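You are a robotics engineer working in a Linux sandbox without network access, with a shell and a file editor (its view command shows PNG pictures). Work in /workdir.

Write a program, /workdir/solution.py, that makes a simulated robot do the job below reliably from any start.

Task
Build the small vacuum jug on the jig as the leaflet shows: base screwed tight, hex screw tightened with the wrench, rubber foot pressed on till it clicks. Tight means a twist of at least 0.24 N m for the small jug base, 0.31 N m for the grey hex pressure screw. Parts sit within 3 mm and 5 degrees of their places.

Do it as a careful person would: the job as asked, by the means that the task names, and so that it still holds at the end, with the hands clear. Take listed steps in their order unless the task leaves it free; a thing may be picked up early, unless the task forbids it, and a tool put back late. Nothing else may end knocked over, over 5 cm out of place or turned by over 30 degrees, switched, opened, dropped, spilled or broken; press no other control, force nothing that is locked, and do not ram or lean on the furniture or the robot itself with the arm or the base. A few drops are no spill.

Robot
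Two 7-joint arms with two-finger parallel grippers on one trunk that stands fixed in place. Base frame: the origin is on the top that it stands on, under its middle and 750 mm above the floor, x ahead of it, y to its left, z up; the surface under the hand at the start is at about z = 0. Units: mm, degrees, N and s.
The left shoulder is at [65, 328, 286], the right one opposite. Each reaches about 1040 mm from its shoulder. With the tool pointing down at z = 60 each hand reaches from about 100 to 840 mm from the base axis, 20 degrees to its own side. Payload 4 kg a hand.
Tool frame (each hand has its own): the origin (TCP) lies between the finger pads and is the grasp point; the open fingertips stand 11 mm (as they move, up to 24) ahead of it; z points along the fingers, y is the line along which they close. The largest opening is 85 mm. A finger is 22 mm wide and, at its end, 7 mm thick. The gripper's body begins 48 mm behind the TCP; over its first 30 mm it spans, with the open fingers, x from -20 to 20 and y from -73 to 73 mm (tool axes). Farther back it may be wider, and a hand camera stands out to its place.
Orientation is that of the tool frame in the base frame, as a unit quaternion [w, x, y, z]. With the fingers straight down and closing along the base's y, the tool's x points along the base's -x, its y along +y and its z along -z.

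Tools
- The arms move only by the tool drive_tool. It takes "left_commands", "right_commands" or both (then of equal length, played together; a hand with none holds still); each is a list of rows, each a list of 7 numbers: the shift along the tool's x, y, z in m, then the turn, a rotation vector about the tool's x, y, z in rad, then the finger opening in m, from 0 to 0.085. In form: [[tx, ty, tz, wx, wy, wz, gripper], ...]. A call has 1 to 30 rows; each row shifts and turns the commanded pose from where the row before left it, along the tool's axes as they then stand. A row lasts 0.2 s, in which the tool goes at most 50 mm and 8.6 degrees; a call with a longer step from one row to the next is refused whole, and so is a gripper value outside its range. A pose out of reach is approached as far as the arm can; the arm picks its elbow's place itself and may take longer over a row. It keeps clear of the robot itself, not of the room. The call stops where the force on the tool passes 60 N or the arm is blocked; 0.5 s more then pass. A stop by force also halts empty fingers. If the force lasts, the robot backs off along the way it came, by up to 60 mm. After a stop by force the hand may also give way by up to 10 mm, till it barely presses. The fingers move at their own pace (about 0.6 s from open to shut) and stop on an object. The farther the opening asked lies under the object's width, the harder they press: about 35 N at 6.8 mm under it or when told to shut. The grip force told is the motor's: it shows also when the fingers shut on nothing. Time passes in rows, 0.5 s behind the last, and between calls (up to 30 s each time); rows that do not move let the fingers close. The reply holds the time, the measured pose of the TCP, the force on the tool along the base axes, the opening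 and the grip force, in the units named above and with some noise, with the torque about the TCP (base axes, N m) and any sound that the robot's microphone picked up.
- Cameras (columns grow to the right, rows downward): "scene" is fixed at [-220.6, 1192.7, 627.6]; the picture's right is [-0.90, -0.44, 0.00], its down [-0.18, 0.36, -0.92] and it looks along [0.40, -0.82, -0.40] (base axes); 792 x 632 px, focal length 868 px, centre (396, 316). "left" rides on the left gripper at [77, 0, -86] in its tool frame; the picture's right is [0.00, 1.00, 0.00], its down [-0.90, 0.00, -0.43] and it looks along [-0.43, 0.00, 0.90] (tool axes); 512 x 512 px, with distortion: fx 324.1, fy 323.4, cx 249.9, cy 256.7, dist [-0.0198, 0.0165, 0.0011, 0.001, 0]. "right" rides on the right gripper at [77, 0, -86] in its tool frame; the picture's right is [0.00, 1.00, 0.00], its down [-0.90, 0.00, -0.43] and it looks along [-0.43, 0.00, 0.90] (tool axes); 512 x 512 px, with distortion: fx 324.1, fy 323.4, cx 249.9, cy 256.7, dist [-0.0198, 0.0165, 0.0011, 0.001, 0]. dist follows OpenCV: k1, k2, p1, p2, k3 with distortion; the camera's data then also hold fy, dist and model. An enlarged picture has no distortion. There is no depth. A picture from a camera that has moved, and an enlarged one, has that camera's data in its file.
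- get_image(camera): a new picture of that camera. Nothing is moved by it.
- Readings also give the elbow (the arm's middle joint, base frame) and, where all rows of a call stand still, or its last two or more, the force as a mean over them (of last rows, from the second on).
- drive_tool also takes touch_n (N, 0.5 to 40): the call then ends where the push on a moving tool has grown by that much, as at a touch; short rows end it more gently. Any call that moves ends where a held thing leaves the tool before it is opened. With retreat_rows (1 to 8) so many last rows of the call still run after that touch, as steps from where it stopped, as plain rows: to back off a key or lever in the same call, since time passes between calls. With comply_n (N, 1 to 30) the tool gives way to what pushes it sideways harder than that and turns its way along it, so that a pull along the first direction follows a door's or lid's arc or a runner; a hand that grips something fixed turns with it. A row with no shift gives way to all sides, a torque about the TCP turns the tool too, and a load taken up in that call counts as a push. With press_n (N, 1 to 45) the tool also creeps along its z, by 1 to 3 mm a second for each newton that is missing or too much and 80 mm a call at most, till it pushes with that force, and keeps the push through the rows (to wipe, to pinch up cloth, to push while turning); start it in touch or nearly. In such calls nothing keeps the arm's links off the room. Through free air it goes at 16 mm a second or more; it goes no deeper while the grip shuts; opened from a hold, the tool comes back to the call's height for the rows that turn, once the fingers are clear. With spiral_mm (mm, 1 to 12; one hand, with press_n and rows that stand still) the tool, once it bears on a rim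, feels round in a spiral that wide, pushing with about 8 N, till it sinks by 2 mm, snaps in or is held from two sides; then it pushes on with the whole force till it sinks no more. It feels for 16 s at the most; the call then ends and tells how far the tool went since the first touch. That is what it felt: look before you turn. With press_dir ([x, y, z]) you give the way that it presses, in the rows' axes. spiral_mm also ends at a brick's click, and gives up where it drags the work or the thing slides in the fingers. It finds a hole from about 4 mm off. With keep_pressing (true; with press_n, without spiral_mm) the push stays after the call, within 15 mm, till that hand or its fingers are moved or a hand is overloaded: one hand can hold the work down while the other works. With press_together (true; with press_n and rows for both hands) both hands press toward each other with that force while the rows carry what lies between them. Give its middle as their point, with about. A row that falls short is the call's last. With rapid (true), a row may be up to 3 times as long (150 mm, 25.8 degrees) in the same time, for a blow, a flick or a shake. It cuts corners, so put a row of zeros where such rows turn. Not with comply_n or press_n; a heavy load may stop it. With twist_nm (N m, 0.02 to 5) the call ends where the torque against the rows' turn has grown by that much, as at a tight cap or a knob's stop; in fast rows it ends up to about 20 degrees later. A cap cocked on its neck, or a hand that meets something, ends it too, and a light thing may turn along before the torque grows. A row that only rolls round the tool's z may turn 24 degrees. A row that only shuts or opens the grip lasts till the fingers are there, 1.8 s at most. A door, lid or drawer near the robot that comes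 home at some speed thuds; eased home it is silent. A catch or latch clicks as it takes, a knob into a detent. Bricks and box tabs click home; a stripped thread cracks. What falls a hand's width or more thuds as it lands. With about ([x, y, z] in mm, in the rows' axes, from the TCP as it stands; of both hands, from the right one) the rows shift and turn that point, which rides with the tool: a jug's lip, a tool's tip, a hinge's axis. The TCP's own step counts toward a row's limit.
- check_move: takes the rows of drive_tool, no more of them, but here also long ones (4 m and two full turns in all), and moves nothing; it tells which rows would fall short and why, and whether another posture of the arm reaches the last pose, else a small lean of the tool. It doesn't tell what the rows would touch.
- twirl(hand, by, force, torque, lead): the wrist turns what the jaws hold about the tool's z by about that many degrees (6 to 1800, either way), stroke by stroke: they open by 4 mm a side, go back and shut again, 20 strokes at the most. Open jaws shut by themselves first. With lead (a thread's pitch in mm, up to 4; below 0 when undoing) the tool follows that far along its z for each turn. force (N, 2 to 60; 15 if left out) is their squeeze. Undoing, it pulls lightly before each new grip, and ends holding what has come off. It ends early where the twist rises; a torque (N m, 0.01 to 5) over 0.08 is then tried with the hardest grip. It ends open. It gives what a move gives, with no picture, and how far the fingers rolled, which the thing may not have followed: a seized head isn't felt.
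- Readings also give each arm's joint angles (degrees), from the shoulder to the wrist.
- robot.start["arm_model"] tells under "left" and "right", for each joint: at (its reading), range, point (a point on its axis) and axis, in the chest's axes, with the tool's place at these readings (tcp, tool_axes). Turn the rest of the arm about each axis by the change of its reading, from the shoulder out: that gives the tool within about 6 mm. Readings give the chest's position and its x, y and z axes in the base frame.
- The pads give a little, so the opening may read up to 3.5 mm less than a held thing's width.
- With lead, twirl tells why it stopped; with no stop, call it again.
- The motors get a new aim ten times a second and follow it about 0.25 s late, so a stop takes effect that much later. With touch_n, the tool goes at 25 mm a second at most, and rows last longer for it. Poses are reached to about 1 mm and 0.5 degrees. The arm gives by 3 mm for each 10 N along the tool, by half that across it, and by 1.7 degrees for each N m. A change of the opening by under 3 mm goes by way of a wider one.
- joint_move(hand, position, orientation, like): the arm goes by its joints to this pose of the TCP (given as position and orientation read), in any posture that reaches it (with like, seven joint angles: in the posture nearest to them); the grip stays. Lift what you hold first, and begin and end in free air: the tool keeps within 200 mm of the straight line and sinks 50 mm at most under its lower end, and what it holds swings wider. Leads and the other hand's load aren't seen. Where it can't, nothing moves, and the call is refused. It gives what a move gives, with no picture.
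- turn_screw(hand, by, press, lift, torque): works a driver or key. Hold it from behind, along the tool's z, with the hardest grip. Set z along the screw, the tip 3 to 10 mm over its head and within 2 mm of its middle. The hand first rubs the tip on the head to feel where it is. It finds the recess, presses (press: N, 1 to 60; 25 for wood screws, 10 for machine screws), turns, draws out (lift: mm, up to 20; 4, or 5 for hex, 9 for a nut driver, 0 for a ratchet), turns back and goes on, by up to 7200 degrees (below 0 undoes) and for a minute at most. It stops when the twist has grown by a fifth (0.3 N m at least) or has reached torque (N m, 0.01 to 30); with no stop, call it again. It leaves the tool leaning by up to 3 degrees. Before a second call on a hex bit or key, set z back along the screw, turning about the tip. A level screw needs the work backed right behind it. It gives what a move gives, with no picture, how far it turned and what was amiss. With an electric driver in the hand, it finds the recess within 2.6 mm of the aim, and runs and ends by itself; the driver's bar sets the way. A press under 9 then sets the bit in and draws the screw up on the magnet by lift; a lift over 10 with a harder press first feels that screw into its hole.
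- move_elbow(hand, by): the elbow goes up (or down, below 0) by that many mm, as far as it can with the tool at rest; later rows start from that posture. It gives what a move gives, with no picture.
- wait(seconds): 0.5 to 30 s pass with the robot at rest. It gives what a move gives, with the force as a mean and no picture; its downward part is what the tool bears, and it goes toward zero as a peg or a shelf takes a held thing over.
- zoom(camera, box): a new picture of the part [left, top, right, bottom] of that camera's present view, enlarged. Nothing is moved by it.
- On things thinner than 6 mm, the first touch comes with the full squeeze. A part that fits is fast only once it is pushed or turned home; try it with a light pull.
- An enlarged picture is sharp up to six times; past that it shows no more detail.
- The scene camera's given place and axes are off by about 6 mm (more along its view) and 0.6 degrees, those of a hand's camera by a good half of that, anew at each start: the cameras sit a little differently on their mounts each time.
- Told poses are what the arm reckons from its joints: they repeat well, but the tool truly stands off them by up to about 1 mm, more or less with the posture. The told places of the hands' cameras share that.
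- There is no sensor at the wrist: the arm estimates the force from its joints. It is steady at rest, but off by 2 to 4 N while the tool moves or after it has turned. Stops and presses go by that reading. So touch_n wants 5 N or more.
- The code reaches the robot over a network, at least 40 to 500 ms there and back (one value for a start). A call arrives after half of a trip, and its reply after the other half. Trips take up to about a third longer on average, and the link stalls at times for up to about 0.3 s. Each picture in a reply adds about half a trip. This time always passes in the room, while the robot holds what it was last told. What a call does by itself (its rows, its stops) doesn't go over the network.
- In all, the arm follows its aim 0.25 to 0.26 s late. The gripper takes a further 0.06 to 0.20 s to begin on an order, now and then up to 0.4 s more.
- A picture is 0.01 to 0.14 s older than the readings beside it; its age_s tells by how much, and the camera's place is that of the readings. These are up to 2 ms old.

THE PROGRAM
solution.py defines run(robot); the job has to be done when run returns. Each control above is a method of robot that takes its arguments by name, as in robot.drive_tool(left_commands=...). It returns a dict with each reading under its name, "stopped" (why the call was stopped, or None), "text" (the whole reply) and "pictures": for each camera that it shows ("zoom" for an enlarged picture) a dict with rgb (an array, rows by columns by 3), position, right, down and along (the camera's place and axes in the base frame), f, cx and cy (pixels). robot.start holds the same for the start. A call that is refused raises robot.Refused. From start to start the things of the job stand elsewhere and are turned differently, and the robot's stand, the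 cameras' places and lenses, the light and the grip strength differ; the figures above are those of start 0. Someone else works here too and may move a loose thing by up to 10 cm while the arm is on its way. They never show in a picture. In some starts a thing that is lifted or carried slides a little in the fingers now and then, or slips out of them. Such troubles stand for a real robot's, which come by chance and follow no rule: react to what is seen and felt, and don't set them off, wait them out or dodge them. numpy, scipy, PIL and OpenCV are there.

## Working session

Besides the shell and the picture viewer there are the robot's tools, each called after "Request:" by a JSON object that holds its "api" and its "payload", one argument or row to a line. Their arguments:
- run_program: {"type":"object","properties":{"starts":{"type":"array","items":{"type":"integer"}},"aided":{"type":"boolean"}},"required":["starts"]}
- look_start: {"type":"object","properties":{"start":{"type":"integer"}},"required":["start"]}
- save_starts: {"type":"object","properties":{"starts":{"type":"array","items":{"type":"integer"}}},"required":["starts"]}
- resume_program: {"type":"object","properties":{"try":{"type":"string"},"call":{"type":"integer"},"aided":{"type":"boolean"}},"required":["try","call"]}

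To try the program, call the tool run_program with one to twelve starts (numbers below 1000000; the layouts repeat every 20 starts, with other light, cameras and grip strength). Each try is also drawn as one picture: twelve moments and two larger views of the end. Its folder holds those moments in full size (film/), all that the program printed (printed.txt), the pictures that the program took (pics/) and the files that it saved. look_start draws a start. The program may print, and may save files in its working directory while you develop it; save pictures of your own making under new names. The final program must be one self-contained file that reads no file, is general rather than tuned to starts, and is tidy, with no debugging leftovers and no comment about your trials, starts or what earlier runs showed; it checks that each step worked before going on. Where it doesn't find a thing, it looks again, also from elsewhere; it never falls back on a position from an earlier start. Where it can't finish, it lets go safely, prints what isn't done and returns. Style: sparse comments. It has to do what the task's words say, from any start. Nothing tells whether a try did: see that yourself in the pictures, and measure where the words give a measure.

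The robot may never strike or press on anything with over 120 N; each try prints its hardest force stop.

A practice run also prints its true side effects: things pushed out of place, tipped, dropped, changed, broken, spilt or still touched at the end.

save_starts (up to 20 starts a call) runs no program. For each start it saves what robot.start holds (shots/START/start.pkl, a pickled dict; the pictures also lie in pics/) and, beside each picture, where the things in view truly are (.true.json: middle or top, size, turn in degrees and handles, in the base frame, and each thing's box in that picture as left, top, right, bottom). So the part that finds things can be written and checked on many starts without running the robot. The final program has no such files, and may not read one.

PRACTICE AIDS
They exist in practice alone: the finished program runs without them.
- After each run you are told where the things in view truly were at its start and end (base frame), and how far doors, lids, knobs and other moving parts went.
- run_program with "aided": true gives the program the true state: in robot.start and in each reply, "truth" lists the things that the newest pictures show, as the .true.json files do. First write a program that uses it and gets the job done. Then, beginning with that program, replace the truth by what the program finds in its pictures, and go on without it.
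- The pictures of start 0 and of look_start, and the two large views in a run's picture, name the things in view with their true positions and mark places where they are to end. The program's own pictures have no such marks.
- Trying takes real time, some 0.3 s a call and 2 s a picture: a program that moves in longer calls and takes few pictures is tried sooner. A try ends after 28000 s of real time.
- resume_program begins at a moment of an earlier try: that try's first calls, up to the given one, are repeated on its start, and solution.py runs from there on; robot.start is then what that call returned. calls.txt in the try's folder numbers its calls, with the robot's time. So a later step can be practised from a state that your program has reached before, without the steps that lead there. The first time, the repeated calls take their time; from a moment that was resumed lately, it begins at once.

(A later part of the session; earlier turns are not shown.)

```bash
cd /workdir; cut -c1-170 runs/053_start412/calls.txt | head -220; ls runs/053_start412 runs/053_start412/pics | head -150 | tr '\n' ' '
```

```text
1 0.9 s drive_tool
2 9.1 s joint_move
3 10.4 s drive_tool
4 18.9 s joint_move
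5 24.9 s drive_tool
6 25.9 s drive_tool
7 26.2 s zoom
8 29.0 s drive_tool
9 29.3 s zoom
10 32.1 s drive_tool
11 32.4 s zoom
12 35.1 s drive_tool
13 35.4 s zoom
14 41.6 s drive_tool
15 42.6 s drive_tool
16 42.9 s zoom
17 45.6 s drive_tool
18 45.9 s zoom
19 48.7 s drive_tool
20 49.7 s drive_tool
21 50.0 s zoom
22 52.8 s drive_tool
23 53.1 s zoom
24 64.5 s drive_tool
25 65.5 s drive_tool
26 65.9 s zoom
27 69.0 s drive_tool
28 69.3 s zoom
29 72.5 s drive_tool
30 72.8 s zoom
31 76.2 s drive_tool
32 76.5 s zoom
33 78.1 s drive_tool
34 84.4 s drive_tool
35 85.4 s drive_tool
36 86.4 s drive_tool
37 92.6 s joint_move
38 99.0 s drive_tool
39 100.1 s drive_tool
40 100.4 s zoom
41 103.3 s drive_tool
42 103.6 s zoom
43 106.8 s drive_tool
44 107.1 s zoom
45 110.4 s drive_tool
46 110.6 s zoom
47 124.2 s drive_tool
48 130.8 s drive_tool
49 131.8 s drive_tool
50 135.2 s joint_move
51 142.0 s drive_tool
52 143.0 s drive_tool
53 144.8 s drive_tool
54 145.1 s zoom
55 149.3 s drive_tool
56 151.2 s drive_tool
57 152.8 s drive_tool
58 154.4 s drive_tool
59 159.2 s drive_tool
60 160.2 s drive_tool
61 161.3 s drive_tool
62 161.6 s zoom
63 163.4 s drive_tool
64 164.5 s drive_tool
65 171.4 s drive_tool
66 172.3 s drive_tool
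67 176.5 s drive_tool
68 177.6 s drive_tool
69 179.2 s drive_tool
70 180.3 s drive_tool
71 181.7 s drive_tool
72 181.9 s zoom
73 183.6 s drive_tool
74 187.4 s drive_tool
75 187.7 s zoom
76 190.0 s drive_tool
77 190.3 s zoom
78 192.6 s drive_tool
79 192.9 s zoom
80 202.0 s drive_tool
81 203.0 s drive_tool
82 203.9 s drive_tool
83 210.2 s joint_move
84 213.6 s drive_tool
85 214.6 s drive_tool
86 218.7 s drive_tool
87 219.1 s zoom
88 222.5 s drive_tool
89 224.4 s drive_tool
90 226.0 s drive_tool
91 227.3 s drive_tool
92 230.7 s drive_tool
93 231.7 s drive_tool
94 233.0 s drive_tool
95 233.3 s zoom
96 236.9 s drive_tool
97 238.3 s drive_tool
98 239.9 s drive_tool
99 241.1 s drive_tool
100 241.4 s zoom
101 244.1 s drive_tool
102 248.6 s drive_tool
103 249.6 s drive_tool
104 249.9 s zoom
105 254.4 s drive_tool
106 255.9 s drive_tool
107 257.4 s drive_tool
108 259.1 s drive_tool
109 260.4 s drive_tool
110 262.1 s drive_tool
111 263.1 s drive_tool
112 265.7 s drive_tool
113 266.0 s zoom
114 268.6 s drive_tool
115 268.9 s zoom
116 271.5 s drive_tool
117 271.7 s zoom
118 277.6 s drive_tool
119 278.6 s drive_tool
120 278.9 s zoom
121 281.4 s drive_tool
122 281.8 s zoom
123 284.3 s drive_tool
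124 284.6 s zoom
125 291.9 s drive_tool
126 292.2 s zoom
127 294.8 s drive_tool
128 295.1 s zoom
129 297.6 s drive_tool
130 297.8 s zoom
131 317.8 s drive_tool
132 321.2 s drive_tool
133 321.5 s zoom
134 326.1 s drive_tool
135 327.5 s drive_tool
136 328.9 s drive_tool
137 331.1 s drive_tool
138 334.3 s drive_tool
139 334.6 s zoom
140 337.3 s drive_tool
141 337.6 s zoom
142 340.1 s drive_tool
143 340.4 s zoom
144 345.0 s drive_tool
145 345.3 s zoom
146 347.9 s drive_tool
147 348.1 s zoom
148 350.7 s drive_tool
149 350.9 s zoom
150 357.6 s drive_tool
151 358.6 s drive_tool
152 358.9 s zoom
153 361.0 s drive_tool
154 361.4 s zoom
155 363.5 s drive_tool
156 363.9 s zoom
157 369.6 s drive_tool
158 369.9 s zoom
159 372.5 s drive_tool
160 372.8 s zoom
161 375.4 s drive_tool
162 375.7 s zoom
163 396.1 s drive_tool
164 399.6 s drive_tool
165 399.8 s zoom
166 404.4 s drive_tool
167 405.5 s drive_tool
168 406.9 s drive_tool
169 408.1 s drive_tool
170 410.2 s drive_tool
171 415.7 s drive_tool
172 416.0 s zoom
173 418.8 s drive_tool
174 419.1 s zoom
175 421.4 s drive_tool
176 421.6 s zoom
177 426.3 s drive_tool
178 426.7 s zoom
179 429.2 s drive_tool
180 429.5 s zoom
181 432.1 s drive_tool
182 432.4 s zoom
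183 439.5 s drive_tool
184 440.5 s drive_tool
185 440.9 s zoom
186 443.4 s drive_tool
187 443.7 s zoom
188 446.2 s drive_tool
189 446.6 s zoom
190 458.8 s drive_tool
191 465.4 s drive_tool
192 466.4 s drive_tool
193 469.8 s drive_tool
194 470.1 s zoom
195 474.9 s drive_tool
196 476.3 s drive_tool
197 477.7 s drive_tool
198 479.9 s drive_tool
199 486.5 s drive_tool
200 487.5 s drive_tool
201 491.5 s drive_tool
202 491.8 s zoom
203 494.3 s drive_tool
204 494.6 s zoom
205 497.1 s drive_tool
206 497.4 s zoom
207 502.4 s drive_tool
208 502.7 s zoom
209 505.2 s drive_tool
210 506.2 s drive_tool
211 506.5 s zoom
212 509.1 s drive_tool
213 509.4 s zoom
214 517.1 s drive_tool
215 517.4 s zoom
216 520.0 s drive_tool
217 520.3 s zoom
218 523.0 s drive_tool
219 523.3 s zoom
220 545.9 s drive_tool
runs/053_start412: calls.txt film film.png pics printed.txt solution.py  runs/053_start412/pics: 000_left.json 000_left.png 000_right.json 000_right.png 000_scene.json 000_scene.png 010_zoom.json 010_zoom.png 012_zoom.json 012_zoom.png 015_zoom.json 015_zoom.png 017_zoom.json 017_zoom.png 021_zoom.json 021_zoom.png 023_zoom.json 023_zoom.png 027_zoom.json 027_zoom.png 029_zoom.json 029_zoom.png 033_zoom.json 033_zoom.png 035_zoom.json 035_zoom.png 038_zoom.json 038_zoom.png 040_zoom.json 040_zoom.png 052_zoom.json 052_zoom.png 054_zoom.json 054_zoom.png 057_zoom.json 057_zoom.png 059_zoom.json 059_zoom.png 070_zoom.json 070_zoom.png 080_zoom.json 080_zoom.png 092_zoom.json 092_zoom.png 095_zoom.json 095_zoom.png 097_zoom.json 097_zoom.png 1001_zoom.json 1001_zoom.png 1003_zoom.json 1003_zoom.png 1005_zoom.json 1005_zoom.png 1008_zoom.json 1008_zoom.png 100_zoom.json 100_zoom.png 1012_zoom.json 1012_zoom.png 1014_zoom.json 1014_zoom.png 1017_zoom.json 1017_zoom.png 1024_zoom.json 1024_zoom.png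 1026_zoom.json 1026_zoom.png 1028_zoom.json 1028_zoom.png 1030_zoom.json 1030_zoom.png 1032_zoom.json 1032_zoom.png 1034_zoom.json 1034_zoom.png 1036_zoom.json 1036_zoom.png 1038_zoom.json 1038_zoom.png 1040_zoom.json 1040_zoom.png 1042_zoom.json 1042_zoom.png 1044_zoom.json 1044_zoom.png 1046_zoom.json 1046_zoom.png 1049_zoom.json 1049_zoom.png 1055_zoom.json 1055_zoom.png 1057_zoom.json 1057_zoom.png 1060_zoom.json 1060_zoom.png 1062_zoom.json 1062_zoom.png 1064_zoom.json 1064_zoom.png 1066_zoom.json 1066_zoom.png 1069_zoom.json 1069_zoom.png 1072_zoom.json 1072_zoom.png 1074_zoom.json 1074_zoom.png 1077_zoom.json 1077_zoom.png 1083_zoom.json 1083_zoom.png 1085_zoom.json 1085_zoom.png 1087_zoom.json 1087_zoom.png 1089_zoom.json 1089_zoom.png 1091_zoom.json 1091_zoom.png 1093_zoom.json 1093_zoom.png 1096_zoom.json 1096_zoom.png 1098_zoom.json 1098_zoom.png 1100_zoom.json 1100_zoom.png 1105_zoom.json 1105_zoom.png 110_zoom.json 110_zoom.png 1115_zoom.json 1115_zoom.png 1117_zoom.json 1117_zoom.png 1119_zoom.json 1119_zoom.png 1121_zoom.json 1121_zoom.png 1123_zoom.json 
```

```bash
cd /workdir; cat src/b_shapes.py src/c_vision.py
```

```text
# What things look like

@dataclass
class Shape:
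    """A thing standing on its origin: convex solids, rims seen from above, and spots with their colours."""
    solids: list
    rims: list
    spots: list
    least: float = 0.0  # score that a sighting needs
    period: int = 0
    under: tuple = ()  # rims seen from below
    marks: tuple = ()  # spots that tell which way it is turned


HANDLE = np.array([[x, y, z] for x in (-6.5, 6.5) for y, z in
                   ((28, 8), (50, 12), (59, 20), (61, 32), (61, 48), (54.5, 65), (36, 85))])
HANDLE_SPOTS = ("dark", np.array([[0, 46, 70], [0, 56, 50], [0, 59, 30], [0, 52, 10]]))
BESIDE_HANDLE = ("-dark", np.array([[x, y, z] for x in (-15, 15) for y, z in ((52, 62), (57, 50), (58, 35), (55, 20))]))
SPOUT = np.array([[side * x, y, z] for side in (-1, 1) for x, y, z in
                  ((9, -26, 0), (5, -36, 0), (2, -38.5, 0), (3, -28, 22))])
BAR = placed(shift(z=65) @ turn(y=90), lathe(*[(7, z) for z in range(-100, 101, 10)], count=24))
PINS = np.array([[-11.8, 42.3, 0], [11.8, 42.3, 0]])
PLATE_X, PLATE_Y = (-54.5, 54.5), (-59.4, 74.4)

SHAPES = {
    "jig": Shape(
        [lattice(PLATE_X, PLATE_Y, [9.5])],
        [hoop(5, 124)],
        [("pale", lattice((-46, -20, 20, 46), (-51, -15, 20, 66), [10])),
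         ("-pale", np.vstack([lattice((-64, 64), (-45, 7, 60), [10]), lattice((-40, 0, 40), (-69, 84), [10])])),
         ("pin", PINS + [0, 0, 24])], 0.05, 360),
    "shell": Shape(
        [lathe((23.2, 0), (28.2, 22), (35.7, 87), (36, 95), (31.5, 106.5)), HANDLE, SPOUT],
        [hoop(31, 106.5)],
        [("dark", np.vstack([hoop(27, 106, 12), disc(22, 30)])), ("black", disc(26, 106)),
         ("-dark", hoop(55, 70, 16)), HANDLE_SPOTS],
        0.05, 360, marks=(HANDLE_SPOTS, BESIDE_HANDLE)),
    "ring": Shape(
        [lathe((20.4, 0), (21.5, 1), (21.5, 4.8), (20.4, 6))],
        [hoop(12.25, 4.8)],
        [("pale", hoop(17, 6, 12)), ("-pale", disc(6, 6))], 0.1),
    "liner": Shape(
        [lathe((17.5, 14), (26, 32), (28.5, 45), (28.5, 105), (25.5, 116), (21, 121), (11, 125)),
         lathe((16.5, 0), (16.5, 14))],
        [hoop(2, 131.5)],
        [("pale", disc(18, 119)), ("-plain", disc(12, 121)), ("-pale", hoop(40, 105, 16))], 0.06),
    "cushion": Shape(
        [lathe((21.5, -0.5), (21.5, 9.5), (17, 14.5))],
        [hoop(17, 14.5)],
        [("red", disc(15, 14)), ("bench", hoop(32, 7, 16))], 0.08, under=(hoop(21.5, 0), hoop(4.5, 4.5))),
    "base": Shape(
        [lathe((34, 0), (35.7, 4), (35.7, 16), (34.7, 34), (30, 46), (26, 52)),
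         lathe((25.5, 52), (25.5, 72), (24.7, 75.7))],
        [hoop(22.7, 75.7), hoop(9.5, 69)],
        [("charcoal", np.vstack([hoop(19, 75, 10), hoop(30, 15, 10)])), ("-dark", hoop(48, 30, 16))], 0.08,
        under=(hoop(35.3, 0), hoop(34, 0))),
    "screw": Shape(
        [lathe((15.4, 11), (15.4, 22), count=6), lathe((8, 0), (9, 2), (9, 11))],
        [hoop(15.4, 22, 6)],
        [("pale", disc(9, 22)), ("bench", hoop(25, 15, 16))], 0.15, 60, under=(hoop(8, 0),)),
    "wrench": Shape(
        [BAR, lathe((20.3, 0), (21.3, 1), (21.3, 30)), lathe((18.3, 30), (18.3, 61))],
        [hoop(14.6, 61.7)],
        [("pale", lattice(np.linspace(-92, 92, 14), [0], [66])),
         ("-pale", np.vstack([lattice((-80, -45, 45, 80), (-18, 18), [65]), lattice((-112, 112), (-3, 3), [65])]))],
        0.09, 180, under=(hoop(20, 0), hoop(16, 0, 6))),
    "foot": Shape(
        [lathe((28.5, 0.3), (29, 6), (29, 19), (27.2, 21.8))],
        [hoop(27.2, 21.8)],
        [("pale", disc(23, 22)), ("plain", disc(14, 22)), ("bench", hoop(40, 11, 16))], 0.14,
        under=(hoop(28.5, -0.3), hoop(27.2, 0), hoop(23, 9))),
}

# How a fallen part may lie, as its tilt and its spin about its own axis; on its side comes first.
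FALLS = {"shell": [(83, -22), (83, 202)], "liner": [(90, 0)], "cushion": [(90, 0), (180, 0)],
         "base": [(102, 0), (180, 0)], "screw": [(90, 90), (61, 90), (180, 90)],
         "wrench": [(95, 90), (150, 90)], "foot": [(90, 0), (180, 0)]}


def toppled(name, tilt, spin):
    """The stance of a thing that has fallen over, with spots within and around its footprint."""
    shape = SHAPES[name]
    rest = turn(y=tilt) @ turn(z=spin) @ shift(z=-shape.solids[0][:, 2].mean())
    rest[2, 3] -= placed(rest, np.vstack(shape.solids))[:, 2].min()
    solids = [placed(rest, solid) for solid in shape.solids]
    cells = np.random.default_rng(0).permutation(lattice(range(-120, 121, 3), range(-120, 121, 3), [0]))
    depths = np.array([depth_within(solid, cells) for solid in solids])
    cells[:, 2] = np.array([solid[:, 2].mean() for solid in solids])[depths.argmax(0)]
    inner = placed(inv(rest), cells[depths[0] > 0.35 * depths[0].max()][:32])
    outer = placed(inv(rest), cells[abs(depths.max(0) + 9) < 6][:48])
    around = [("bench", outer)]
    if name == "wrench":
        around = [("bench", outer[side * outer[:, 2] > side * 62]) for side in (-1, 1)] + [("-bench", disc(8, 7))]
    colour = "dark" if name == "base" else shape.spots[0][0]
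    return rest, [(colour, inner), *around], 360 if sideways(rest) else shape.period


@cache
def stances(name):
    """The ways a thing may rest, each as its pose at the base origin, its spots and its period of turning."""
    shape = SHAPES[name]
    found = [(np.eye(4), shape.spots, shape.period)]
    if name == "ring":
        found.append((shift(z=34), shape.spots + [("blue", disc(6, 8))], 0))
    return found + [toppled(name, tilt, spin) for tilt, spin in FALLS.get(name, [])]


# Vision

SHOULDERS = {"left": np.array([60, 330, 285.8]), "right": np.array([60, -330, 285.8])}
BENCH_X, BENCH_Y = np.arange(-132, 720, 4), np.arange(-640, 720, 4)
BENCH = lattice(BENCH_X, BENCH_Y, [0])
FLOOR, TALLEST = -750, 270


def fingertip(opening):
    """How far the fingertips stand ahead of the TCP."""
    return float(np.interp(opening, [0, 27, 43, 58, 72, 85], [24, 23.3, 21.8, 19.3, 15.7, 11]))


def robot_solids(tool, opening):
    yield placed(tool, lattice((-40, 22), (-75, 75), [-58]))
    for side in (-1, 1):
        tip = lattice((-12, 12), side * (opening / 2 + np.array([-1, 9])), [fingertip(opening) + 1])
        root = lattice((-13, 13), side * (opening / 2 + np.array([-4, 16])), [-52])
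        yield placed(tool, np.vstack([tip, root]))
    for shoulder in SHOULDERS.values():
        yield lathe((50, 0), (55, 330)) + shoulder * [1, 1, 0]
    yield np.vstack([lathe((52, 0), (52, 45)), lattice((-115, 68), (-30, 30), [105])])


class View:
    """A picture without distortion from a hand camera, corrected for its mount's error and its colour cast."""

    def __init__(self, picture, mount, cast, tool, opening):
        self.rgb = picture["rgb"].astype(np.float32)
        self.focal = picture["f"]
        self.centre = np.array([picture["cx"], picture["cy"]]) - 0.5
        self.told = shift(*picture["position"])
        axes = np.c_[picture["right"], picture["down"], picture["along"]]
        self.told[:3, :3] = Rotation.from_matrix(axes).as_matrix()
        self.remount(mount)
        self.recolour(cast)
        self.soft = cv2.GaussianBlur(16 * np.sqrt(self.rgb + 4), (0, 0), 1)
        self.clear = np.ones(self.rgb.shape[:2], np.float32)
        for solid in robot_solids(tool, opening):
            if placed(self.inward, solid)[:, 2].min() > 5:
                cv2.fillConvexPoly(self.clear, cv2.convexHull(self.project(solid).astype(np.int32)), 0)

    def remount(self, mount):
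        self.inward = inv(self.told @ shift(*mount[:3]) @ turn(*mount[3:]))

    def project(self, points):
        x, y, z = self.inward[:3, :3] @ points.reshape(-1, 3).T + self.inward[:3, 3:]
        scale = self.focal / np.maximum(z, 5)
        return np.c_[self.centre[0] + scale * x, self.centre[1] + scale * y].reshape(*points.shape[:-1], 2)

    @staticmethod
    def sample(image, pixels):
        """Reads an image at an array of rows of pixels; outside it reads 0."""
        chunks = np.array_split(np.clip(pixels, -9, 9999).astype(np.float32), len(pixels) // 30000 + 1)
        return np.concatenate([cv2.remap(image, chunk, None, cv2.INTER_LINEAR) for chunk in chunks])

    def recolour(self, cast):
        smooth = cv2.GaussianBlur(self.rgb, (0, 0), 1)
        red, green, blue = cv2.split(np.log(smooth + 8) - np.float32(cast))
        warm, cool = red - green, blue - green
        bench = ramp(warm, -0.05, -0.1) * ramp(cool, 0.08, 0)
        exposure = np.median(smooth[warm < -0.2, 1]) if (warm < -0.2).mean() > 0.1 else 75
        level = smooth[..., 1] / exposure + ramp(smooth[..., 0], 235, 250)
        grey = ramp(abs(warm), 0.2, 0.11) * ramp(cool, 0.28, 0.16)
        black = ramp(level, 0.42, 0.25)
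        rough = cv2.blur(abs(green - cv2.blur(green, (7, 7))), (7, 7))
        tinted = ramp(cool, 0.18, 0.3)
        speck = ramp(cv2.morphologyEx(green, cv2.MORPH_BLACKHAT, np.ones((9, 9))), 0.25, 0.5)
        self.colours = {
            "bench": bench * (1 - black), "pale": grey * (1 - bench) * ramp(level, 0.85, 1.25), "black": black,
            "charcoal": grey * ramp(level, 1.2, 0.9) * ramp(level, 0.12, 0.25),
            "dark": np.maximum(black, grey * ramp(level, 1.2, 0.9)), "red": ramp(warm, 0.5, 0.68),
            "blue": tinted, "pin": cv2.dilate(np.maximum(tinted, speck), np.ones((5, 5))),
            "plain": ramp(rough, 0.035, 0.015)}

    def shows(self, points):
        return self.sample(self.clear, self.project(points)[:, None])[:, 0] > 0.9

    def outline(self, shape, pose):
        """The shape's visible edges: points in its own frame, their pixels and their normals in the picture."""
        covered = np.zeros_like(self.clear)
        loops = []
        for solid in shape.solids:
            pixels = self.project(placed(pose, solid)).astype(np.float32)
            order = cv2.convexHull(pixels, returnPoints=False)[:, 0]
            cv2.fillConvexPoly(covered, pixels[order].round().astype(np.int32), 1)
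            loops.append(solid[order])
        outer = self.clear * (1 - cv2.erode(covered, np.ones((5, 5))))
        eye = origin(inv(self.inward @ pose))
        rims = [] if abs(eye[2]) < 0.5 * norm(eye) else shape.rims if eye[2] > 0 else shape.under
        found = []
        for loop, shown in [(loop, outer) for loop in loops] + [(rim, self.clear) for rim in rims]:
            loop = np.vstack([loop, loop[:1]])
            sides = np.diff(self.project(placed(pose, loop)), axis=0)
            run = np.r_[0, np.cumsum(norm(sides, axis=1) + 1e-6)]
            stops = np.linspace(0, run[-1], int(np.clip(run[-1] / 5, 16, 200)) + 2)[1:-1]
            points = np.stack([np.interp(stops, run, column) for column in loop.T], 1)
            along = sides[np.searchsorted(run, stops) - 1]
            normals = along[:, ::-1] * [1, -1] / (norm(along, axis=1, keepdims=True) + 1e-9)
            pixels = self.project(placed(pose, points))
            keep = self.sample(shown, pixels[None])[0] > 0.99
            found.append(np.c_[points, pixels, normals][keep & (abs(pixels - 255.5) < 250).all(1)])
        return np.split(np.vstack(found), [3, 5], axis=1)

    def contrast(self, pixels, normals, reach):
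        """Edge strength from 0 to 1 along each normal, at half-pixel steps from -reach to reach."""
        spots = pixels[:, None] + np.arange(-reach - 0.5, reach + 0.6, 0.5)[:, None] * normals[:, None]
        shades = self.sample(self.soft, np.clip(spots, 0, len(self.soft) - 1))
        slope = np.square(shades[:, 2:] - shades[:, :-2]).sum(2) ** 0.75
        return slope / (slope + 12)


def colour_match(views, spots, pose, offsets):
    """How well the views show the spots' colours, for the pose shifted by each of the offsets."""
    total, count = np.zeros(len(offsets)), np.full(len(offsets), 0.4)
    for view in views:
        seen = np.flatnonzero(view.shows(placed(pose, spots[0][1]).mean(0) + offsets))
        if not len(seen):
            continue
        score, weight = 1, 1
        for colour, points in spots:
            pixels = view.project(offsets[seen, None] + placed(pose, points))
            clear = view.sample(view.clear, pixels)
            share = (view.sample(view.colours[colour.lstrip("-")], pixels) * clear).sum(1) / (clear.sum(1) + 1e-3)
            score *= 0.05 + 0.95 * (1 - share if colour.startswith("-") else share)
            weight = np.minimum(weight, clear.mean(1))
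        total[seen] += score * weight ** 2
        count[seen] += weight ** 2
    return total / count


def colour_score(views, spots, pose):
    return colour_match(views, spots, pose, np.zeros((1, 3)))[0] if spots else 1.0


def edge_match(views, shape, pose, spread):
    """Lays the outline on the edges near a pose, which may be nudged by up to each row of spread either way."""
    slopes, outlines = [], []
    for view in views:
        points, pixels, normals = view.outline(shape, pose)
        if len(points) >= 12:
            points, pixels, normals = (rows[::len(points) * len(views) // 500 + 1] for rows in (points, pixels, normals))
            moved = [view.project(placed(nudged(pose, step / 50), points)) - pixels for step in spread]
            slopes.append(50 * (np.array(moved) * normals).sum(2))
            outlines.append((view, pixels, normals))
    if not slopes:
        return pose, 0.0
    slopes = np.hstack(slopes)
    reach = int(min(abs(slopes).sum(0).max(), 120)) + 8
    contrast = np.vstack([view.contrast(pixels, normals, reach) for view, pixels, normals in outlines])
    contrast -= uniform_filter1d(contrast, 33)
    count = (41, 25, 13, 7, 5)[len(spread) - 1]
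    grid = lattice(*[np.linspace(-1, 1, count)] * len(spread))
    rows = np.arange(len(contrast), dtype=np.float32)[:, None].repeat(len(grid), 1)
    best = np.zeros(len(spread))
    for scale in (1, 0.35, 0.12, 0.04):
        blurred = maximum_filter1d(contrast, 2 * int(1.4 * scale * np.median(norm(slopes, axis=0)) / (count - 1)) + 1)
        trials = np.clip(best + scale * grid, -1, 1)
        columns = np.float32(2 * slopes.T) @ np.float32(trials.T) + 2 * reach
        scores = cv2.remap(blurred, columns, rows, cv2.INTER_LINEAR).mean(0)
        best = trials[scores.argmax()]
    return nudged(pose, best @ spread), float(scores.max())


def fit(views, shape, pose, spread):
    pose, _ = edge_match(views, shape, pose, spread)
    return edge_match(views, shape, pose, spread / 4)


def refit(views, name, pose, reach, doubt=0):
    """Fits a resting thing anew, within reach of the pose and turned from it by up to doubt."""
    shape = SHAPES[name]
    spread = np.diag([reach, reach, 0, 0, 0, 9])[[0, 1, 5] if shape.period or sideways(pose) else [0, 1]]
    if doubt and not sideways(pose):
        pose, _ = edge_match(views, shape, pose, spread)
        turned = [edge_match(views, shape, pose @ turn(z=yaw), spread) for yaw in range(-doubt, doubt, 15)]
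        pose, _ = max(turned, key=lambda match: match[1] * colour_score(views, shape.marks, match[0]))
    if name == "wrench" and 60 < tilt_of(pose) < 120 and len(views) > 1:
        # It rolls till one end of its bar rests on something.
        pose, _ = edge_match(views, shape, pose, spread)
        spread = np.vstack([spread * 0.7, np.r_[0, 0, 0, 7 * pose[:3, 2]]])
    return fit(views, shape, pose, spread)


def fit_held(view, name, pose, tool, slips):
    """Fits a part that may have slid and swung between the pads; slips are pairs of depth and angle to start from."""
    shape, across, up, still = SHAPES[name], tool[:3, 1], np.array([0, 0, 1]), np.zeros(3)
    along, lever = np.cross(across, up), origin(pose) - placed(tool, [0, 0, 10])
    swing = np.r_[np.radians(np.cross(across, lever)), across]
    spread = np.array([np.r_[2 * along, still], np.r_[across, still], np.r_[2.5 * up, still],
                       3 * swing, np.r_[still, 3 * up]])
    matches = []
    for depth, angle in slips:
        start = shift(z=-depth) @ tool @ shift(z=10) @ turn(y=angle) @ shift(z=-10) @ inv(tool) @ pose
        start, _ = edge_match([view], shape, start, spread[:3 if depth else 2] * (2 if angle else 1))
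        if shape.period:
            start, _ = edge_match([view], shape, start, spread[4:] * shape.period / 60)
        found, score = fit([view], shape, start, spread[:5 if shape.period else 4] * [1, 1, depth != 0, 1, 1, 1])
        matches.append((found, score * (max(0.9 - 0.01 * abs(depth), 0.8) - 0.003 * abs(angle) if depth else 1)))
    return max(matches, key=lambda match: match[1])


def fit_askew(views, name, seat):
    """Fits a part that has caught over its seat, however it is tilted and turned."""
    shape = SHAPES[name]
    middle = shift(z=shape.solids[0][:, 2].mean())
    spread = np.diag([12, 12, 12, 12, 12, 0])[:5]
    tilts = [turn(*tilt) for tilt in lattice(*[range(-45, 46, 15)] * 2) if norm(tilt) < 50]
    matches = [edge_match(views, shape, seat @ middle @ shift(z=9) @ tilt @ inv(middle), spread[:3]) for tilt in tilts]
    matches = [fit(views, shape, pose, spread * 0.7) for pose, _ in sorted(matches, key=lambda match: -match[1])[:4]]
    pose, score = max(matches, key=lambda match: match[1])
    return pose, score * colour_score(views, shape.spots[:1], pose)


def candidates(views, name, places, stance, close):
    """Where among the places a thing may rest in a stance, as pairs of score and pose."""
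    rest, spots, period = stance
    colour, points = spots[0]
    core = placed(rest, points)[::3] * ([0.15, 0.15, 1] if period else 1)
    likely = places[colour_match(views, [(colour, core)], np.eye(4), places) > 0.12]
    if not len(likely):
        return
    yaws = np.arange(0, period if period > 60 else 1, 8 if name in ("jig", "wrench") else 15)
    scores = np.array([colour_match(views, spots, turn(z=yaw) @ rest, likely) for yaw in yaws])
    tries, apart, turned = (10, 12, 40) if sideways(rest) else (4, 20, 360)
    enough = max(0.1, 0.4 * scores.max())
    for _ in range(tries):
        which, where = np.unravel_index(scores.argmax(), scores.shape)
        if scores[which, where] < enough:
            return
        scores[np.ix_(abs(wrap(yaws - yaws[which])) < turned, norm(likely - likely[where], axis=1) < apart)] = 0
        pose = shift(*likely[where]) @ turn(z=yaws[which]) @ rest
        showing = [view for view in views if view.shows(placed(pose, points)).any()]
        if sideways(rest):
            pose, _ = refit(showing, name, pose, 14)
        pose, edges = refit(showing, name, pose, 7, {"screw": 30, "shell": 180}.get(name, 0))
        if close and showing:
            # Enlarged views disagree by more than an edge's width.
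            edges = np.mean([edge_match([view], SHAPES[name], pose, 1.5 * np.eye(2, 6))[1] for view in showing])
        yield edges * colour_score(showing, spots, pose), pose


def calibrate(views, jig):
    """Solves a camera's mounting error together with the jig's pose."""
    plate = Shape(SHAPES["jig"].solids, [], [])

    def state(values):
        for view in views:
            view.remount(values[:6])
        return nudged(jig, [*values[6:8], 0, 0, 0, values[8]])

    def misses(values):
        pose = state(values)
        off = [((view.project(placed(pose, points)) - edges) * normals).sum(1) for view, points, edges, normals in marks]
        return np.concatenate(off + [values[:6] * [0.3, 0.3, 0.2, 3, 3, 3]])

    values = np.zeros(9)
    for shape, reach in ((plate, 30), (plate, 10), (SHAPES["jig"], 5), (SHAPES["jig"], 2)):
        pose, marks = state(values), []
        for view in views:
            points, pixels, normals = view.outline(shape, pose)
            if len(points) >= 12:
                offsets = view.contrast(pixels, normals, reach).argmax(1) / 2 - reach
                marks.append((view, points, pixels + offsets[:, None] * normals, normals))
        values = least_squares(misses, values, loss="cauchy", f_scale=max(0.7, reach / 4), max_nfev=30).x
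    return values[:6], state(values)


def colour_cast(views, jig):
    """What a camera makes of the jig's white plate."""
    spots = placed(jig, SHAPES["jig"].spots[0][1])
    shades = np.log(np.vstack([view.sample(cv2.blur(view.rgb, (7, 7)), view.project(spots)[None])[0] for view in views]) + 8)
    return np.median(shades - shades[:, 1:2], axis=0)


def surroundings(views):
    """Points as high as whatever covers the bench may be, and a fence of points where the unknown room begins."""
    cells = lattice(BENCH_X[::3], BENCH_Y[::3], [0])
    seen, bare = np.zeros((2, len(cells)), bool)
    for view in views:
        shown = view.shows(cells)
        seen |= shown
        bare |= shown & (view.sample(view.colours["bench"], view.project(cells)[:, None])[:, 0] > 0.9)
    covered = (~bare).reshape(len(BENCH_X[::3]), -1).astype(np.uint8)
    cells[:, 2] = np.minimum(24 * cv2.distanceTransform(covered, cv2.DIST_L2, 5).ravel() - 12, TALLEST)
    low, high = np.quantile(cells[bare, :2], [0.002, 0.998], axis=0)
    cells[((cells[:, :2] < low) | (cells[:, :2] > high)).any(1), 2] = FLOOR
    fence = [lattice([high[0]], BENCH_Y[::8], [900]), lattice(BENCH_X[::8], (low[1] - 200, high[1] + 200), [900])]
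    return cells[seen & ~bare | (cells[:, 2] == FLOOR)], np.vstack(fence)
```

```bash
cd /workdir; cat src/d_arm.py; sed -n 420,650p src/e_job.py; cd runs/053_start412/pics; F=$(ls *_zoom.png | sort -n | sed -n 22,51p); python /workdir/mont.py /tmp/m412.png 6 300 $F; cd ../../053_start417/pics; F=$(ls *_zoom.png | sort -n | sed -n 22,57p); python /workdir/mont.py /tmp/m417.png 6 300 $F
```

```text
# Arms

UPPER_ARM, FOREARM, HAND = 420.8, 314.4, 309.7
WIDE_OPEN = 85
BERTH = 20
CAMERA = shift(77, 0, -86) @ turn(y=-25.5) @ turn(z=90)
ROBOT = np.vstack([lathe((62, 900), (25, 900)) + shoulder * [1, 1, 0] for shoulder in SHOULDERS.values()]
                  + [hoop(52, 45), lattice(range(-115, 70, 10), (-30, 0, 30), [110])]
                  + [hoop(22, z, 12) + [10 - 0.23 * z, 0, 0] for z in range(150, 800, 50)])


class Trouble(Exception):
    """A step did not work out and may be tried again."""


class Blocked(Trouble):
    """The hand or its fingers did not get where they were sent."""


class Lost(Trouble):
    """The held thing has left the fingers."""


def pointing(yaw, lean=0.0):
    """The tool turned downward; a positive lean lowers its camera's side."""
    return turn(z=yaw) @ turn(y=180 - lean)


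def clearance(tool, opening, obstacles):
    """The gap between hand and forearm, taken as spheres, and obstacle points that each stand for a column."""
    tip, half = fingertip(opening), opening / 2
    finger = np.array([[-6, half + 3, tip - 5, 5], [6, half + 3, tip - 5, 5], [0, half + 4, tip - 24, 12],
                       [0, half + 12, tip - 48, 17], [0, 32 + half / 2, -63, 21]])
    body = np.array([[78, 0, -98, 26], [60, 0, -160, 40], [0, 0, -80, 27], [0, 0, -115, 46], [0, 0, -140, 50],
                     [0, 0, -180, 52], [0, 0, -235, 54], [0, 0, -HAND, 65]])
    spheres = np.vstack([finger, finger * [1, -1, 1, 1], body])
    centres = placed(tool, spheres[:, :3])
    apart = centres[:, None] - obstacles
    forearm = norm(apart[-1, obstacles[:, 2] <= TALLEST] + [0, 0, 125], axis=1).min(initial=1e3) - 160
    apart[..., 2] = np.maximum(apart[..., 2], 0)
    over_bench = centres[-len(body):, 2] - body[:, 3]
    return min((norm(apart, axis=2).min(1, initial=1e3) - spheres[:, 3]).min(), over_bench.min(), forearm)


class Arm:
    def __init__(self, robot, side):
        self.robot, self.side = robot, side
        self.shoulder = SHOULDERS[side]
        self.outward = 1 if side == "left" else -1
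        self.neighbours = ROBOT[norm((ROBOT - self.shoulder)[:, :2], axis=1) > 100]
        self.lens = robot.start["pictures"][side]
        self.mount, self.cast = np.zeros(6), np.zeros(3)
        self.clutter = self.fence = np.zeros((0, 3))
        self.jig = None
        self.jaws = WIDE_OPEN
        self.load_width = None
        self.heard = ""
        self.note(robot.start)

    def note(self, reply):
        self.tool = shift(*reply[f"{self.side}_position"])
        self.tool[:3, :3] = Rotation.from_quat(np.roll(reply[f"{self.side}_orientation"], -1)).as_matrix()
        self.opening = reply[f"{self.side}_opening"]
        self.twist = reply[f"{self.side}_moment"][2]
        self.joints = reply[f"{self.side}_joint angles"]
        self.elbow = reply[f"{self.side}_elbow"]
        self.heard += "".join(line for line in reply["text"].splitlines() if line.startswith("heard"))

    def facing(self, point):
        """The tool's yaw over a point at which the wrist is in the middle of its roll."""
        return heading(point - self.shoulder) + 180

    def span(self, point):
        return norm((point - self.shoulder)[:2])

    def posture(self, tool):
        wrist = placed(tool, [0, 0, -HAND]) - self.shoulder
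        bend = np.arccos(np.clip((wrist @ wrist - UPPER_ARM ** 2 - FOREARM ** 2) / (2 * UPPER_ARM * FOREARM), -1, 1))
        rise = np.arctan2(norm(wrist[:2]), wrist[2]) - np.arctan2(np.sin(bend), UPPER_ARM / FOREARM + np.cos(bend))
        rise, bend = np.degrees([rise, bend])
        rest = inv(turn(z=heading(wrist)) @ turn(y=rise + bend)) @ tool @ turn(z=180)
        swivel, pitch, roll = Rotation.from_matrix(rest[:3, :3]).as_euler("ZYZ", degrees=True)
        return [-self.outward * heading(wrist), rise, 0.0, bend, self.outward * swivel, pitch, self.outward * roll]

    def polar(self, tool):
        """The wrist's bearing and distance from the shoulder, and the tool's height, roll and lean."""
        wrist = placed(tool, [0, 0, -HAND]) - self.shoulder
        roll = wrap(yaw_of(tool) - heading(wrist) - 180)
        return np.array([heading(wrist), norm(wrist[:2]), tool[2, 3], roll, heading(-tool[2, 2::-2])])

    def from_polar(self, bearing, distance, height, roll=0.0, lean=0.0):
        tool = pointing(bearing + 180 + roll, lean)
        x, y, _ = self.shoulder + placed(turn(z=bearing), [distance, 0, 0]) + HAND * tool[:3, 2]
        return shift(x, y, height) @ tool

    def waypoint(self, bearing, distance, height, roll=0.0, lean=0.0, berth=BERTH):
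        """Like from_polar, but drawn in toward the shoulder where the robot or the room is in the way."""
        tool = self.from_polar(bearing, distance, height, roll, lean)
        if distance > 160 and clearance(tool, WIDE_OPEN, np.vstack([self.neighbours, self.fence])) < berth:
            return self.waypoint(bearing, distance - 10, height, roll, lean, berth)
        return tool

    def strain(self, tool):
        """How awkward a pose is for the arm; infinite if out of its reach."""
        if tool[2, 2] > -0.3 or abs(tool[2, 1]) > 0.2 or self.span(origin(tool)) > 720:
            return np.inf
        bearing, distance, _, roll, lean = self.polar(tool)
        _, _, _, bend, swivel, pitch, twirl = self.posture(tool)
        if not (28 < bend < 141 and pitch < 112 and abs(swivel) < 110 and abs(twirl) < 150
                and abs(roll) < 130 and distance > 130 and abs(bearing) < 150 and lean < 63):
            return np.inf
        return ((distance - 380) / 150) ** 2 + (roll / 80) ** 4 + (bearing / 90) ** 4 + abs(lean) / 9 + (lean / 55) ** 4

    def drive(self, path, pace=40.0, spin=8.0, **options):
        """Goes through the poses, by at most pace and spin a row; tells whether something stopped it."""
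        rows, at = [], self.tool
        for goal in path:
            step = step_between(at, goal)
            count = int(max(norm(step[:3]) / pace, norm(step[3:]) / spin)) + 1
            for _ in range(count):
                row = step_between(np.eye(4), inv(at) @ nudged(at, step / count))
                rows.append(np.r_[row[:3] / 1000, np.radians(row[3:]), self.jaws / 1000].tolist())
                at = nudged(at, step / count)
        for first in range(0, len(rows), 30):
            reply = self.robot.drive_tool(**{f"{self.side}_commands": rows[first:first + 30]}, **options)
            self.note(reply)
            if self.load_width and self.opening < self.load_width - 6:
                self.load_width = None
                raise Lost("a part slipped out of the fingers")
            if reply["stopped"]:
                return True
        return False

    def reach(self, goal, path=(), **options):
        """Like drive, but corrects what is left over and insists on arriving."""
        stopped = self.drive([*path, goal], **options)
        if not stopped and norm(step_between(self.tool, goal)) > 1.5:
            self.drive([goal], **options)
        if norm(step_between(self.tool, goal)) > 4:
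            raise Blocked(f"the {self.side} hand did not get where it was sent")

    def rise(self, height, **options):
        if self.tool[2, 3] < height - 2:
            self.drive([shift(z=height - self.tool[2, 3]) @ self.tool], **options)

    def arc(self, goal, height, berth):
        """A swing about the shoulder that bulges past the straight line no more than it must."""
        start, end = self.polar(self.tool), self.polar(goal)
        start[2], end[2] = max(start[2], height), max(end[2], height)
        way = abs(end - start)
        count = int(max(np.hypot(way[0] * 9, norm(way[1:3])) / 36, (way[0] + way[3] + way[4]) / 7.5)) + 2
        points, chord = np.linspace(start, end, count)[1:], np.linspace(origin(self.tool), origin(goal), count)[1:]
        bulge = [self.span(origin(self.from_polar(*point))) - self.span(straight) for point, straight in zip(points, chord)]
        points[:, 1] -= np.maximum(np.minimum(bulge, points[:, 1] - 280), 0)
        return [self.waypoint(*point, berth) for point in points[:-1]] + [self.from_polar(*end)]

    def travel(self, goal, skyline, gap, berth=BERTH):
        """Goes up a gap over the skyline and any clutter on the way, swings about the shoulder and comes down."""
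        track = np.array([origin(tool)[:2] for tool in self.arc(goal, skyline + gap, berth)])
        passed = norm(self.clutter[:, None, :2] - track, axis=2).min(1) < 100
        height = self.clutter[passed, 2].max(initial=skyline) + gap
        self.rise(height)
        *path, above = self.arc(goal, height, berth)
        self.reach(above, path)
        if self.elbow[2] < 520:
            with suppress(self.robot.Refused):
                self.note(self.robot.move_elbow(hand=self.side, by=200))
        if goal[2, 3] < height:
            self.reach(goal, touch_n=12)

    def roll_to(self, goal):
        self.drive([self.tool @ turn(z=part * (self.polar(self.tool)[3] - self.polar(goal)[3])) for part in (0.5, 1)],
                   spin=23)

    def set_jaws(self, opening):
        self.jaws = float(np.clip(opening, 0, WIDE_OPEN))
        self.note(self.robot.drive_tool(**{f"{self.side}_commands": [[0.0] * 6 + [self.jaws / 1000]]}))

    def close_on(self, width):
        self.set_jaws(width - 10)
        if abs(self.opening - width) > 2.5:
            self.set_jaws(width + 16)
            raise Blocked("the fingers did not close on the part")
        self.load_width = width

    def let_go(self):
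        self.load_width = None
        self.set_jaws(self.jaws + 22)

    def steady_twist(self):
        readings = []
        for _ in range(3):
            self.note(self.robot.wait(seconds=1.0))
            readings.append(self.twist)
        return np.mean(readings)

    def look(self, point=None, radius=None):
        """The camera's whole view, or the part of it around a point."""
        half, middle = 256, np.array([256, 256])
        if point is not None:
            seen = placed(inv(self.tool @ CAMERA), point)
            half = int(np.clip(self.lens["f"] * radius / seen[2], 60, 256))
            middle = self.lens["f"] * seen[:2] / seen[2] + [self.lens["cx"], self.lens["cy"]]
        middle = np.clip(middle, half, 512 - half).astype(int)
        reply = self.robot.zoom(camera=self.side, box=np.r_[middle - half, middle + half].tolist())
        return View(reply["pictures"]["zoom"], self.mount, self.cast, self.tool, self.opening)

    def lookout(self, bearing, distance=256, height=390):
        return self.waypoint(self.outward * bearing, distance, height, lean=-10)

    def unfold(self):
        """Brings the arm from any high pose to its parking place, elbow up."""
        bearing, distance, _, roll, lean = self.polar(self.tool)
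        self.drive([self.from_polar(bearing, min(distance, 340), 400, roll, lean)])
        goal = self.lookout(30)
        quaternion = np.roll(Rotation.from_matrix(goal[:3, :3]).as_quat(), 1)
        try:
            self.note(self.robot.joint_move(hand=self.side, position=origin(goal).tolist(),
                                            orientation=quaternion.tolist(), like=np.array(self.posture(goal)).tolist()))
        except self.robot.Refused:
            self.travel(goal, 350, 40)

    def park(self):
        if norm(step_between(self.tool, self.lookout(30))) > 10:
            self.travel(self.lookout(30), 250, 40)
            if abs(self.joints[2]) > 25:
                self.unfold()

    def look_around(self, point, radius):
        """Views of the bench around a point from three sides."""
        bearing, distance = np.clip(heading(point - self.shoulder), -130, 130), np.clip(self.span(point) - 60, 240, 540)
        self.jaws, views = WIDE_OPEN, []
        for side in (-1, 0, 1):
            self.travel(self.waypoint(bearing + side * np.degrees(120 / distance), distance, 330, 30 * side), 250, 50)
            views.append(self.look(point, radius))
        return views

    def sweep(self, bearings=(-72, -38, -4, 30), **stand):
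        self.jaws, views = WIDE_OPEN, []
        for bearing in bearings:
            self.travel(self.lookout(bearing, **stand), 250, 50)
            views.append(self.look())
        return views


        seated = target @ inv(self.grip)
        gap = (arm.tool @ self.grip)[2, 3] - part.seat - 5
        odds = np.exp(-0.4 * norm(PECKS, axis=1) ** 2)
        arm.reach(shift(z=gap + 5) @ seated, pace=15)
        for count in range(10):
            goal = shift(*PECKS[odds.argmax()]) @ seated
            arm.drive([shift(z=gap + 3) @ goal], pace=5)
            if not (gap > 25 and arm.drive([shift(z=20) @ goal], pace=4, touch_n=6)):
                arm.drive([shift(z=-12) @ goal], pace=1.5, touch_n=5)
            *touched, gap = origin(arm.tool @ self.grip) - origin(target)
            # A gap that stays may be a slide in the fingers, and lifting an engaged thread would lift the jug.
            slide = part.height - part.hold if part.pitch and count > 6 else 0.4 * count
            if gap < part.slack + slide or self.held == "foot" and "snap" in arm.heard:
                return True
            odds *= 0.05 + 0.95 * ramp(norm(PECKS - touched, axis=1), 0.4, 1.1)
            arm.drive([shift(z=5) @ arm.tool], pace=5)
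        return False

    def hover(self, target):
        """Holds the ring round the post's tip, or a little higher where the fingers would else be inside the shell."""
        tool = target @ inv(self.grip)
        lift = max(PARTS["shell"].seat + PARTS["shell"].height + 2 - tip_height(tool, "ring"), 0)
        if lift < 8:
            self.arm.reach(shift(z=lift) @ tool, pace=3, touch_n=6)
        return lift < 8

    def ring_shows(self):
        """Down in the shell, the ring is brighter than the jig's plate that shows beyond it through the spout."""
        spots = placed(self.arm.jig, lattice((-17, -23.2), range(-4, 5), [29])[:, [1, 0, 2]])
        view = self.arm.look(spots.mean(0), 60)
        ring, plate = np.median(view.sample(cv2.blur(view.rgb.mean(2), (5, 5)), view.project(spots.reshape(2, -1, 3))), 1)
        return plate < 0.7 * ring

    def seen_in_place(self, name):
        """Looks down on the jug, from several sides if need be."""
        arm, part, post = self.arm, PARTS[name], origin(self.arm.jig)
        self.things[name] = shift(*post[:2], part.seat) @ turn(z=yaw_of(self.things[name]))
        top = max(self.skyline, part.seat + part.height)
        over, back = (placed(arm.jig, [0, -22, 0]), 77) if name == "ring" else (post, 55)
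        arm.jaws = WIDE_OPEN
        for roll in (np.clip(arm.polar(arm.tool)[3], -100, 100), 60, -60):
            arm.travel(shift(*over[:2], top + 50) @ pointing(arm.facing(post) + roll) @ shift(-back), top, 50)
            if self.ring_shows() if name == "ring" else self.sight(name, 3, 30 if SHAPES[name].period else 0, 0.12):
                return True
        return False

    def feel_height(self, name):
        """Rests the fingertips on a part on the jig and returns the height of its bottom."""
        arm, pose = self.arm, self.things[name]
        opening, rest = PARTS[name].feel
        top = placed(pose, [0, 0, rest + fingertip(opening)])
        tool = shift(*top) @ pointing(arm.facing(top) + np.clip(arm.polar(arm.tool)[3], -100, 100))
        arm.set_jaws(opening)
        arm.travel(shift(z=25) @ tool, self.skyline, 45)
        for _ in range(2):
            if arm.tool[2, 3] > top[2] + 1.5:
                arm.drive([shift(z=-9) @ tool], pace=1.5, touch_n=5)
        return pose[2, 3] + arm.tool[2, 3] - top[2]

    def put_on(self, name):
        part, lower = PARTS[name], self.hover if name == "ring" else self.lower
        target = self.pick(name, {arm: self.seats(name, arm) for arm in self.arms})
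        try:
            if not any(lower(self.aim(target)) for _ in range(2)):
                raise Trouble(f"the {name} does not go into its place")
            self.release()
        except Lost:
            if not self.over_jig(self.arm.tool @ self.grip):
                raise
            self.release()
        if not self.seen_in_place(name):
            raise Trouble(f"the {name} is not to be seen in its place")
        if part.feel:
            self.things[name][2, 3] = self.feel_height(name)
        if abs(self.things[name][2, 3] - part.seat) > part.slack:
            raise Trouble(f"the {name} does not sit at its height")
        if name != "wrench":
            self.skyline = max(self.skyline, part.seat + part.height)

    def stroke(self, name):
        """Takes a fresh grip and turns a part clockwise; returns the twist that it ended with."""
        arm, part, pose = self.arm, PARTS[name], self.things[name]
        period, yaw = SHAPES[name].period, arm.facing(origin(pose)) + 120
        spare = (yaw - yaw_of(pose)) % period if period else 0
        tool = grasp(name, pose, yaw - spare)
        above = raised(tool, name, pose, 12)
        arm.rise(above[2, 3], pace=20)
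        arm.jaws = part.width + 14
        arm.roll_to(tool)
        arm.reach(tool, [above], pace=5, touch_n=7)
        arm.close_on(part.width)
        idle, lean_in = arm.twist, 1.2 if part.pitch else 0
        angles = np.linspace(0, 240 - spare, int((240 - spare) / 7) + 2)[1:]
        if arm.drive([nudged(tool, [0, 0, -lean_in - part.pitch * angle / 360, 0, 0, -angle]) for angle in angles],
                     twist_nm=0.5):
            # The arm slackens after a stop, so the twist is built up again in small steps.
            for _ in range(18):
                if arm.twist - idle < part.tight + 0.35:
                    arm.drive([arm.tool @ turn(z=2.5)])
        turned = wrap(yaw_of(tool) - yaw_of(arm.tool) - 120) + 120
        self.things[name] = nudged(pose, [0, 0, -part.pitch * turned / 360, 0, 0, -turned])
        self.things[name][2, 3] = max(self.things[name][2, 3], part.seat - part.thread)
        loaded = arm.steady_twist()
        arm.let_go()
        twist = loaded - arm.steady_twist()
        arm.rise(above[2, 3] + 20, pace=20)
        if period and not self.sight(name, 2, period // 2):
            raise Trouble(f"the {name} is out of sight")
        return twist

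    def tighten(self, name):
        """Turns till two strokes have ended with enough twist, as a single reading may be too high."""
        firm = 0
        for _ in range(20):
            firm += self.stroke(name) > PARTS[name].tight + 0.07
            if firm == 2:
                return
        raise Trouble(f"turning the {name} meets too little resistance")

    def check_home(self, name):
        part = PARTS[name]
        self.things[name][2, 3] = part.seat - part.thread
        if self.feel_height(name) > part.seat - part.thread + 2:
            raise Trouble(f"the {name} is tight before it is home")

    # The leaflet's steps

    def place_shell(self):
        self.put_on("shell")
        views = self.arm.look_around(placed(self.things["shell"], [0, 0, 50]), 100)
        self.things["shell"], _ = refit(views, "shell", self.things["shell"], 3, 180)
        if abs(wrap(yaw_of(self.things["shell"]) - yaw_of(self.arm.jig))) > 8:
            raise Trouble("the handle is not between the pins")

    def screw_base(self):
        self.tighten("base")
        self.check_home("base")

    def remove_wrench(self):
        """A wrench that falls off the jug on its way back is left lying till the jug is built."""
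        if "wrench" not in self.things:
            with suppress(Trouble):
                self.search("wrench")
        if "wrench" in self.things and self.over_jig(self.things["wrench"]):
            self.return_wrench()

    def return_wrench(self):
        home = next(filter(upright, self.sources["wrench"]))
        if "wrench" not in self.things or not alike(self.things["wrench"], home):
            self.set_down(self.pick("wrench", dict.fromkeys(self.arms, [home])))
            if not self.sight("wrench"):
                self.forget("wrench")
                raise Trouble("the wrench does not stand in its place")

    def press_foot(self):
        arm = self.arm
        for force in (20, 35):
            self.feel_height("foot")
            arm.drive([arm.tool] * 8, press_n=force)
            arm.rise(arm.tool[2, 3] + 25, pace=10)
            if "snap" in arm.heard:
                return
        raise Trouble("the foot does not click")

    def steps(self):
        return [("finding the jig", self.survey),
                ("shell on the jig", self.place_shell),
                ("seal ring in the shell", partial(self.put_on, "ring")),
                ("liner in the shell", partial(self.put_on, "liner")),
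                ("cushion on the liner", partial(self.put_on, "cushion")),
                ("base on the shell", partial(self.put_on, "base")),
                ("base screwed tight", self.screw_base),
                ("screw in the base", partial(self.put_on, "screw")),
                ("screw started", partial(self.stroke, "screw")),
                ("wrench on the screw", partial(self.put_on, "wrench")),
                ("screw tightened", partial(self.tighten, "wrench")),
                ("wrench off the screw", self.remove_wrench),
                ("screw checked", partial(self.check_home, "screw")),
                ("foot on the base", partial(self.put_on, "foot")),
                ("foot pressed home", self.press_foot),
                ("wrench put back", self.return_wrench)]

    def resting_place(self, name):
        """Where the held part came from, unless that was a peg."""
        if name != "ring":
            return self.sources[name][-1]
        obstacles = self.obstacles(name)
        spots = sum(self.free_places(obstacles, np.eye(4)), [])
        return min(spots, key=lambda spot: self.cost(self.arm, name, spot, spot @ inv(self.grip), obstacles))

    def free_hand(self):
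        """Puts a held part down; it is looked for afresh, like a lost one."""
        name = self.held
        if name and self.arm.load_width:
            with suppress(Lost):
                self.set_down(self.resting_place(name))
        if self.held:
            self.release()
        if name:
            self.lose_track(name)

    def insist(self, step):
        """Repeats a step that fails; a slip says little against trying once more."""
        patience = 20
        while True:
            try:
                return step()
            except self.setbacks as setback:
                patience -= 1 if isinstance(setback, Lost) else 4
                if patience <= 0:
                    raise
                print(f"Trying again: {setback}.")
                self.free_hand()

    def build(self):
        steps = self.steps()
        try:
            while steps:
                self.insist(steps[0][1])
                steps.pop(0)
            print("The jug is built.")
        except self.setbacks as setback:
            print(f"Stopped: {setback}. Not done: {', '.join(label for label, _ in steps)}.")
        with suppress(*self.setbacks):
            self.free_hand()
        with suppress(*self.setbacks):
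            self.arm.park()


def run(robot):
    Job(robot).build()
```

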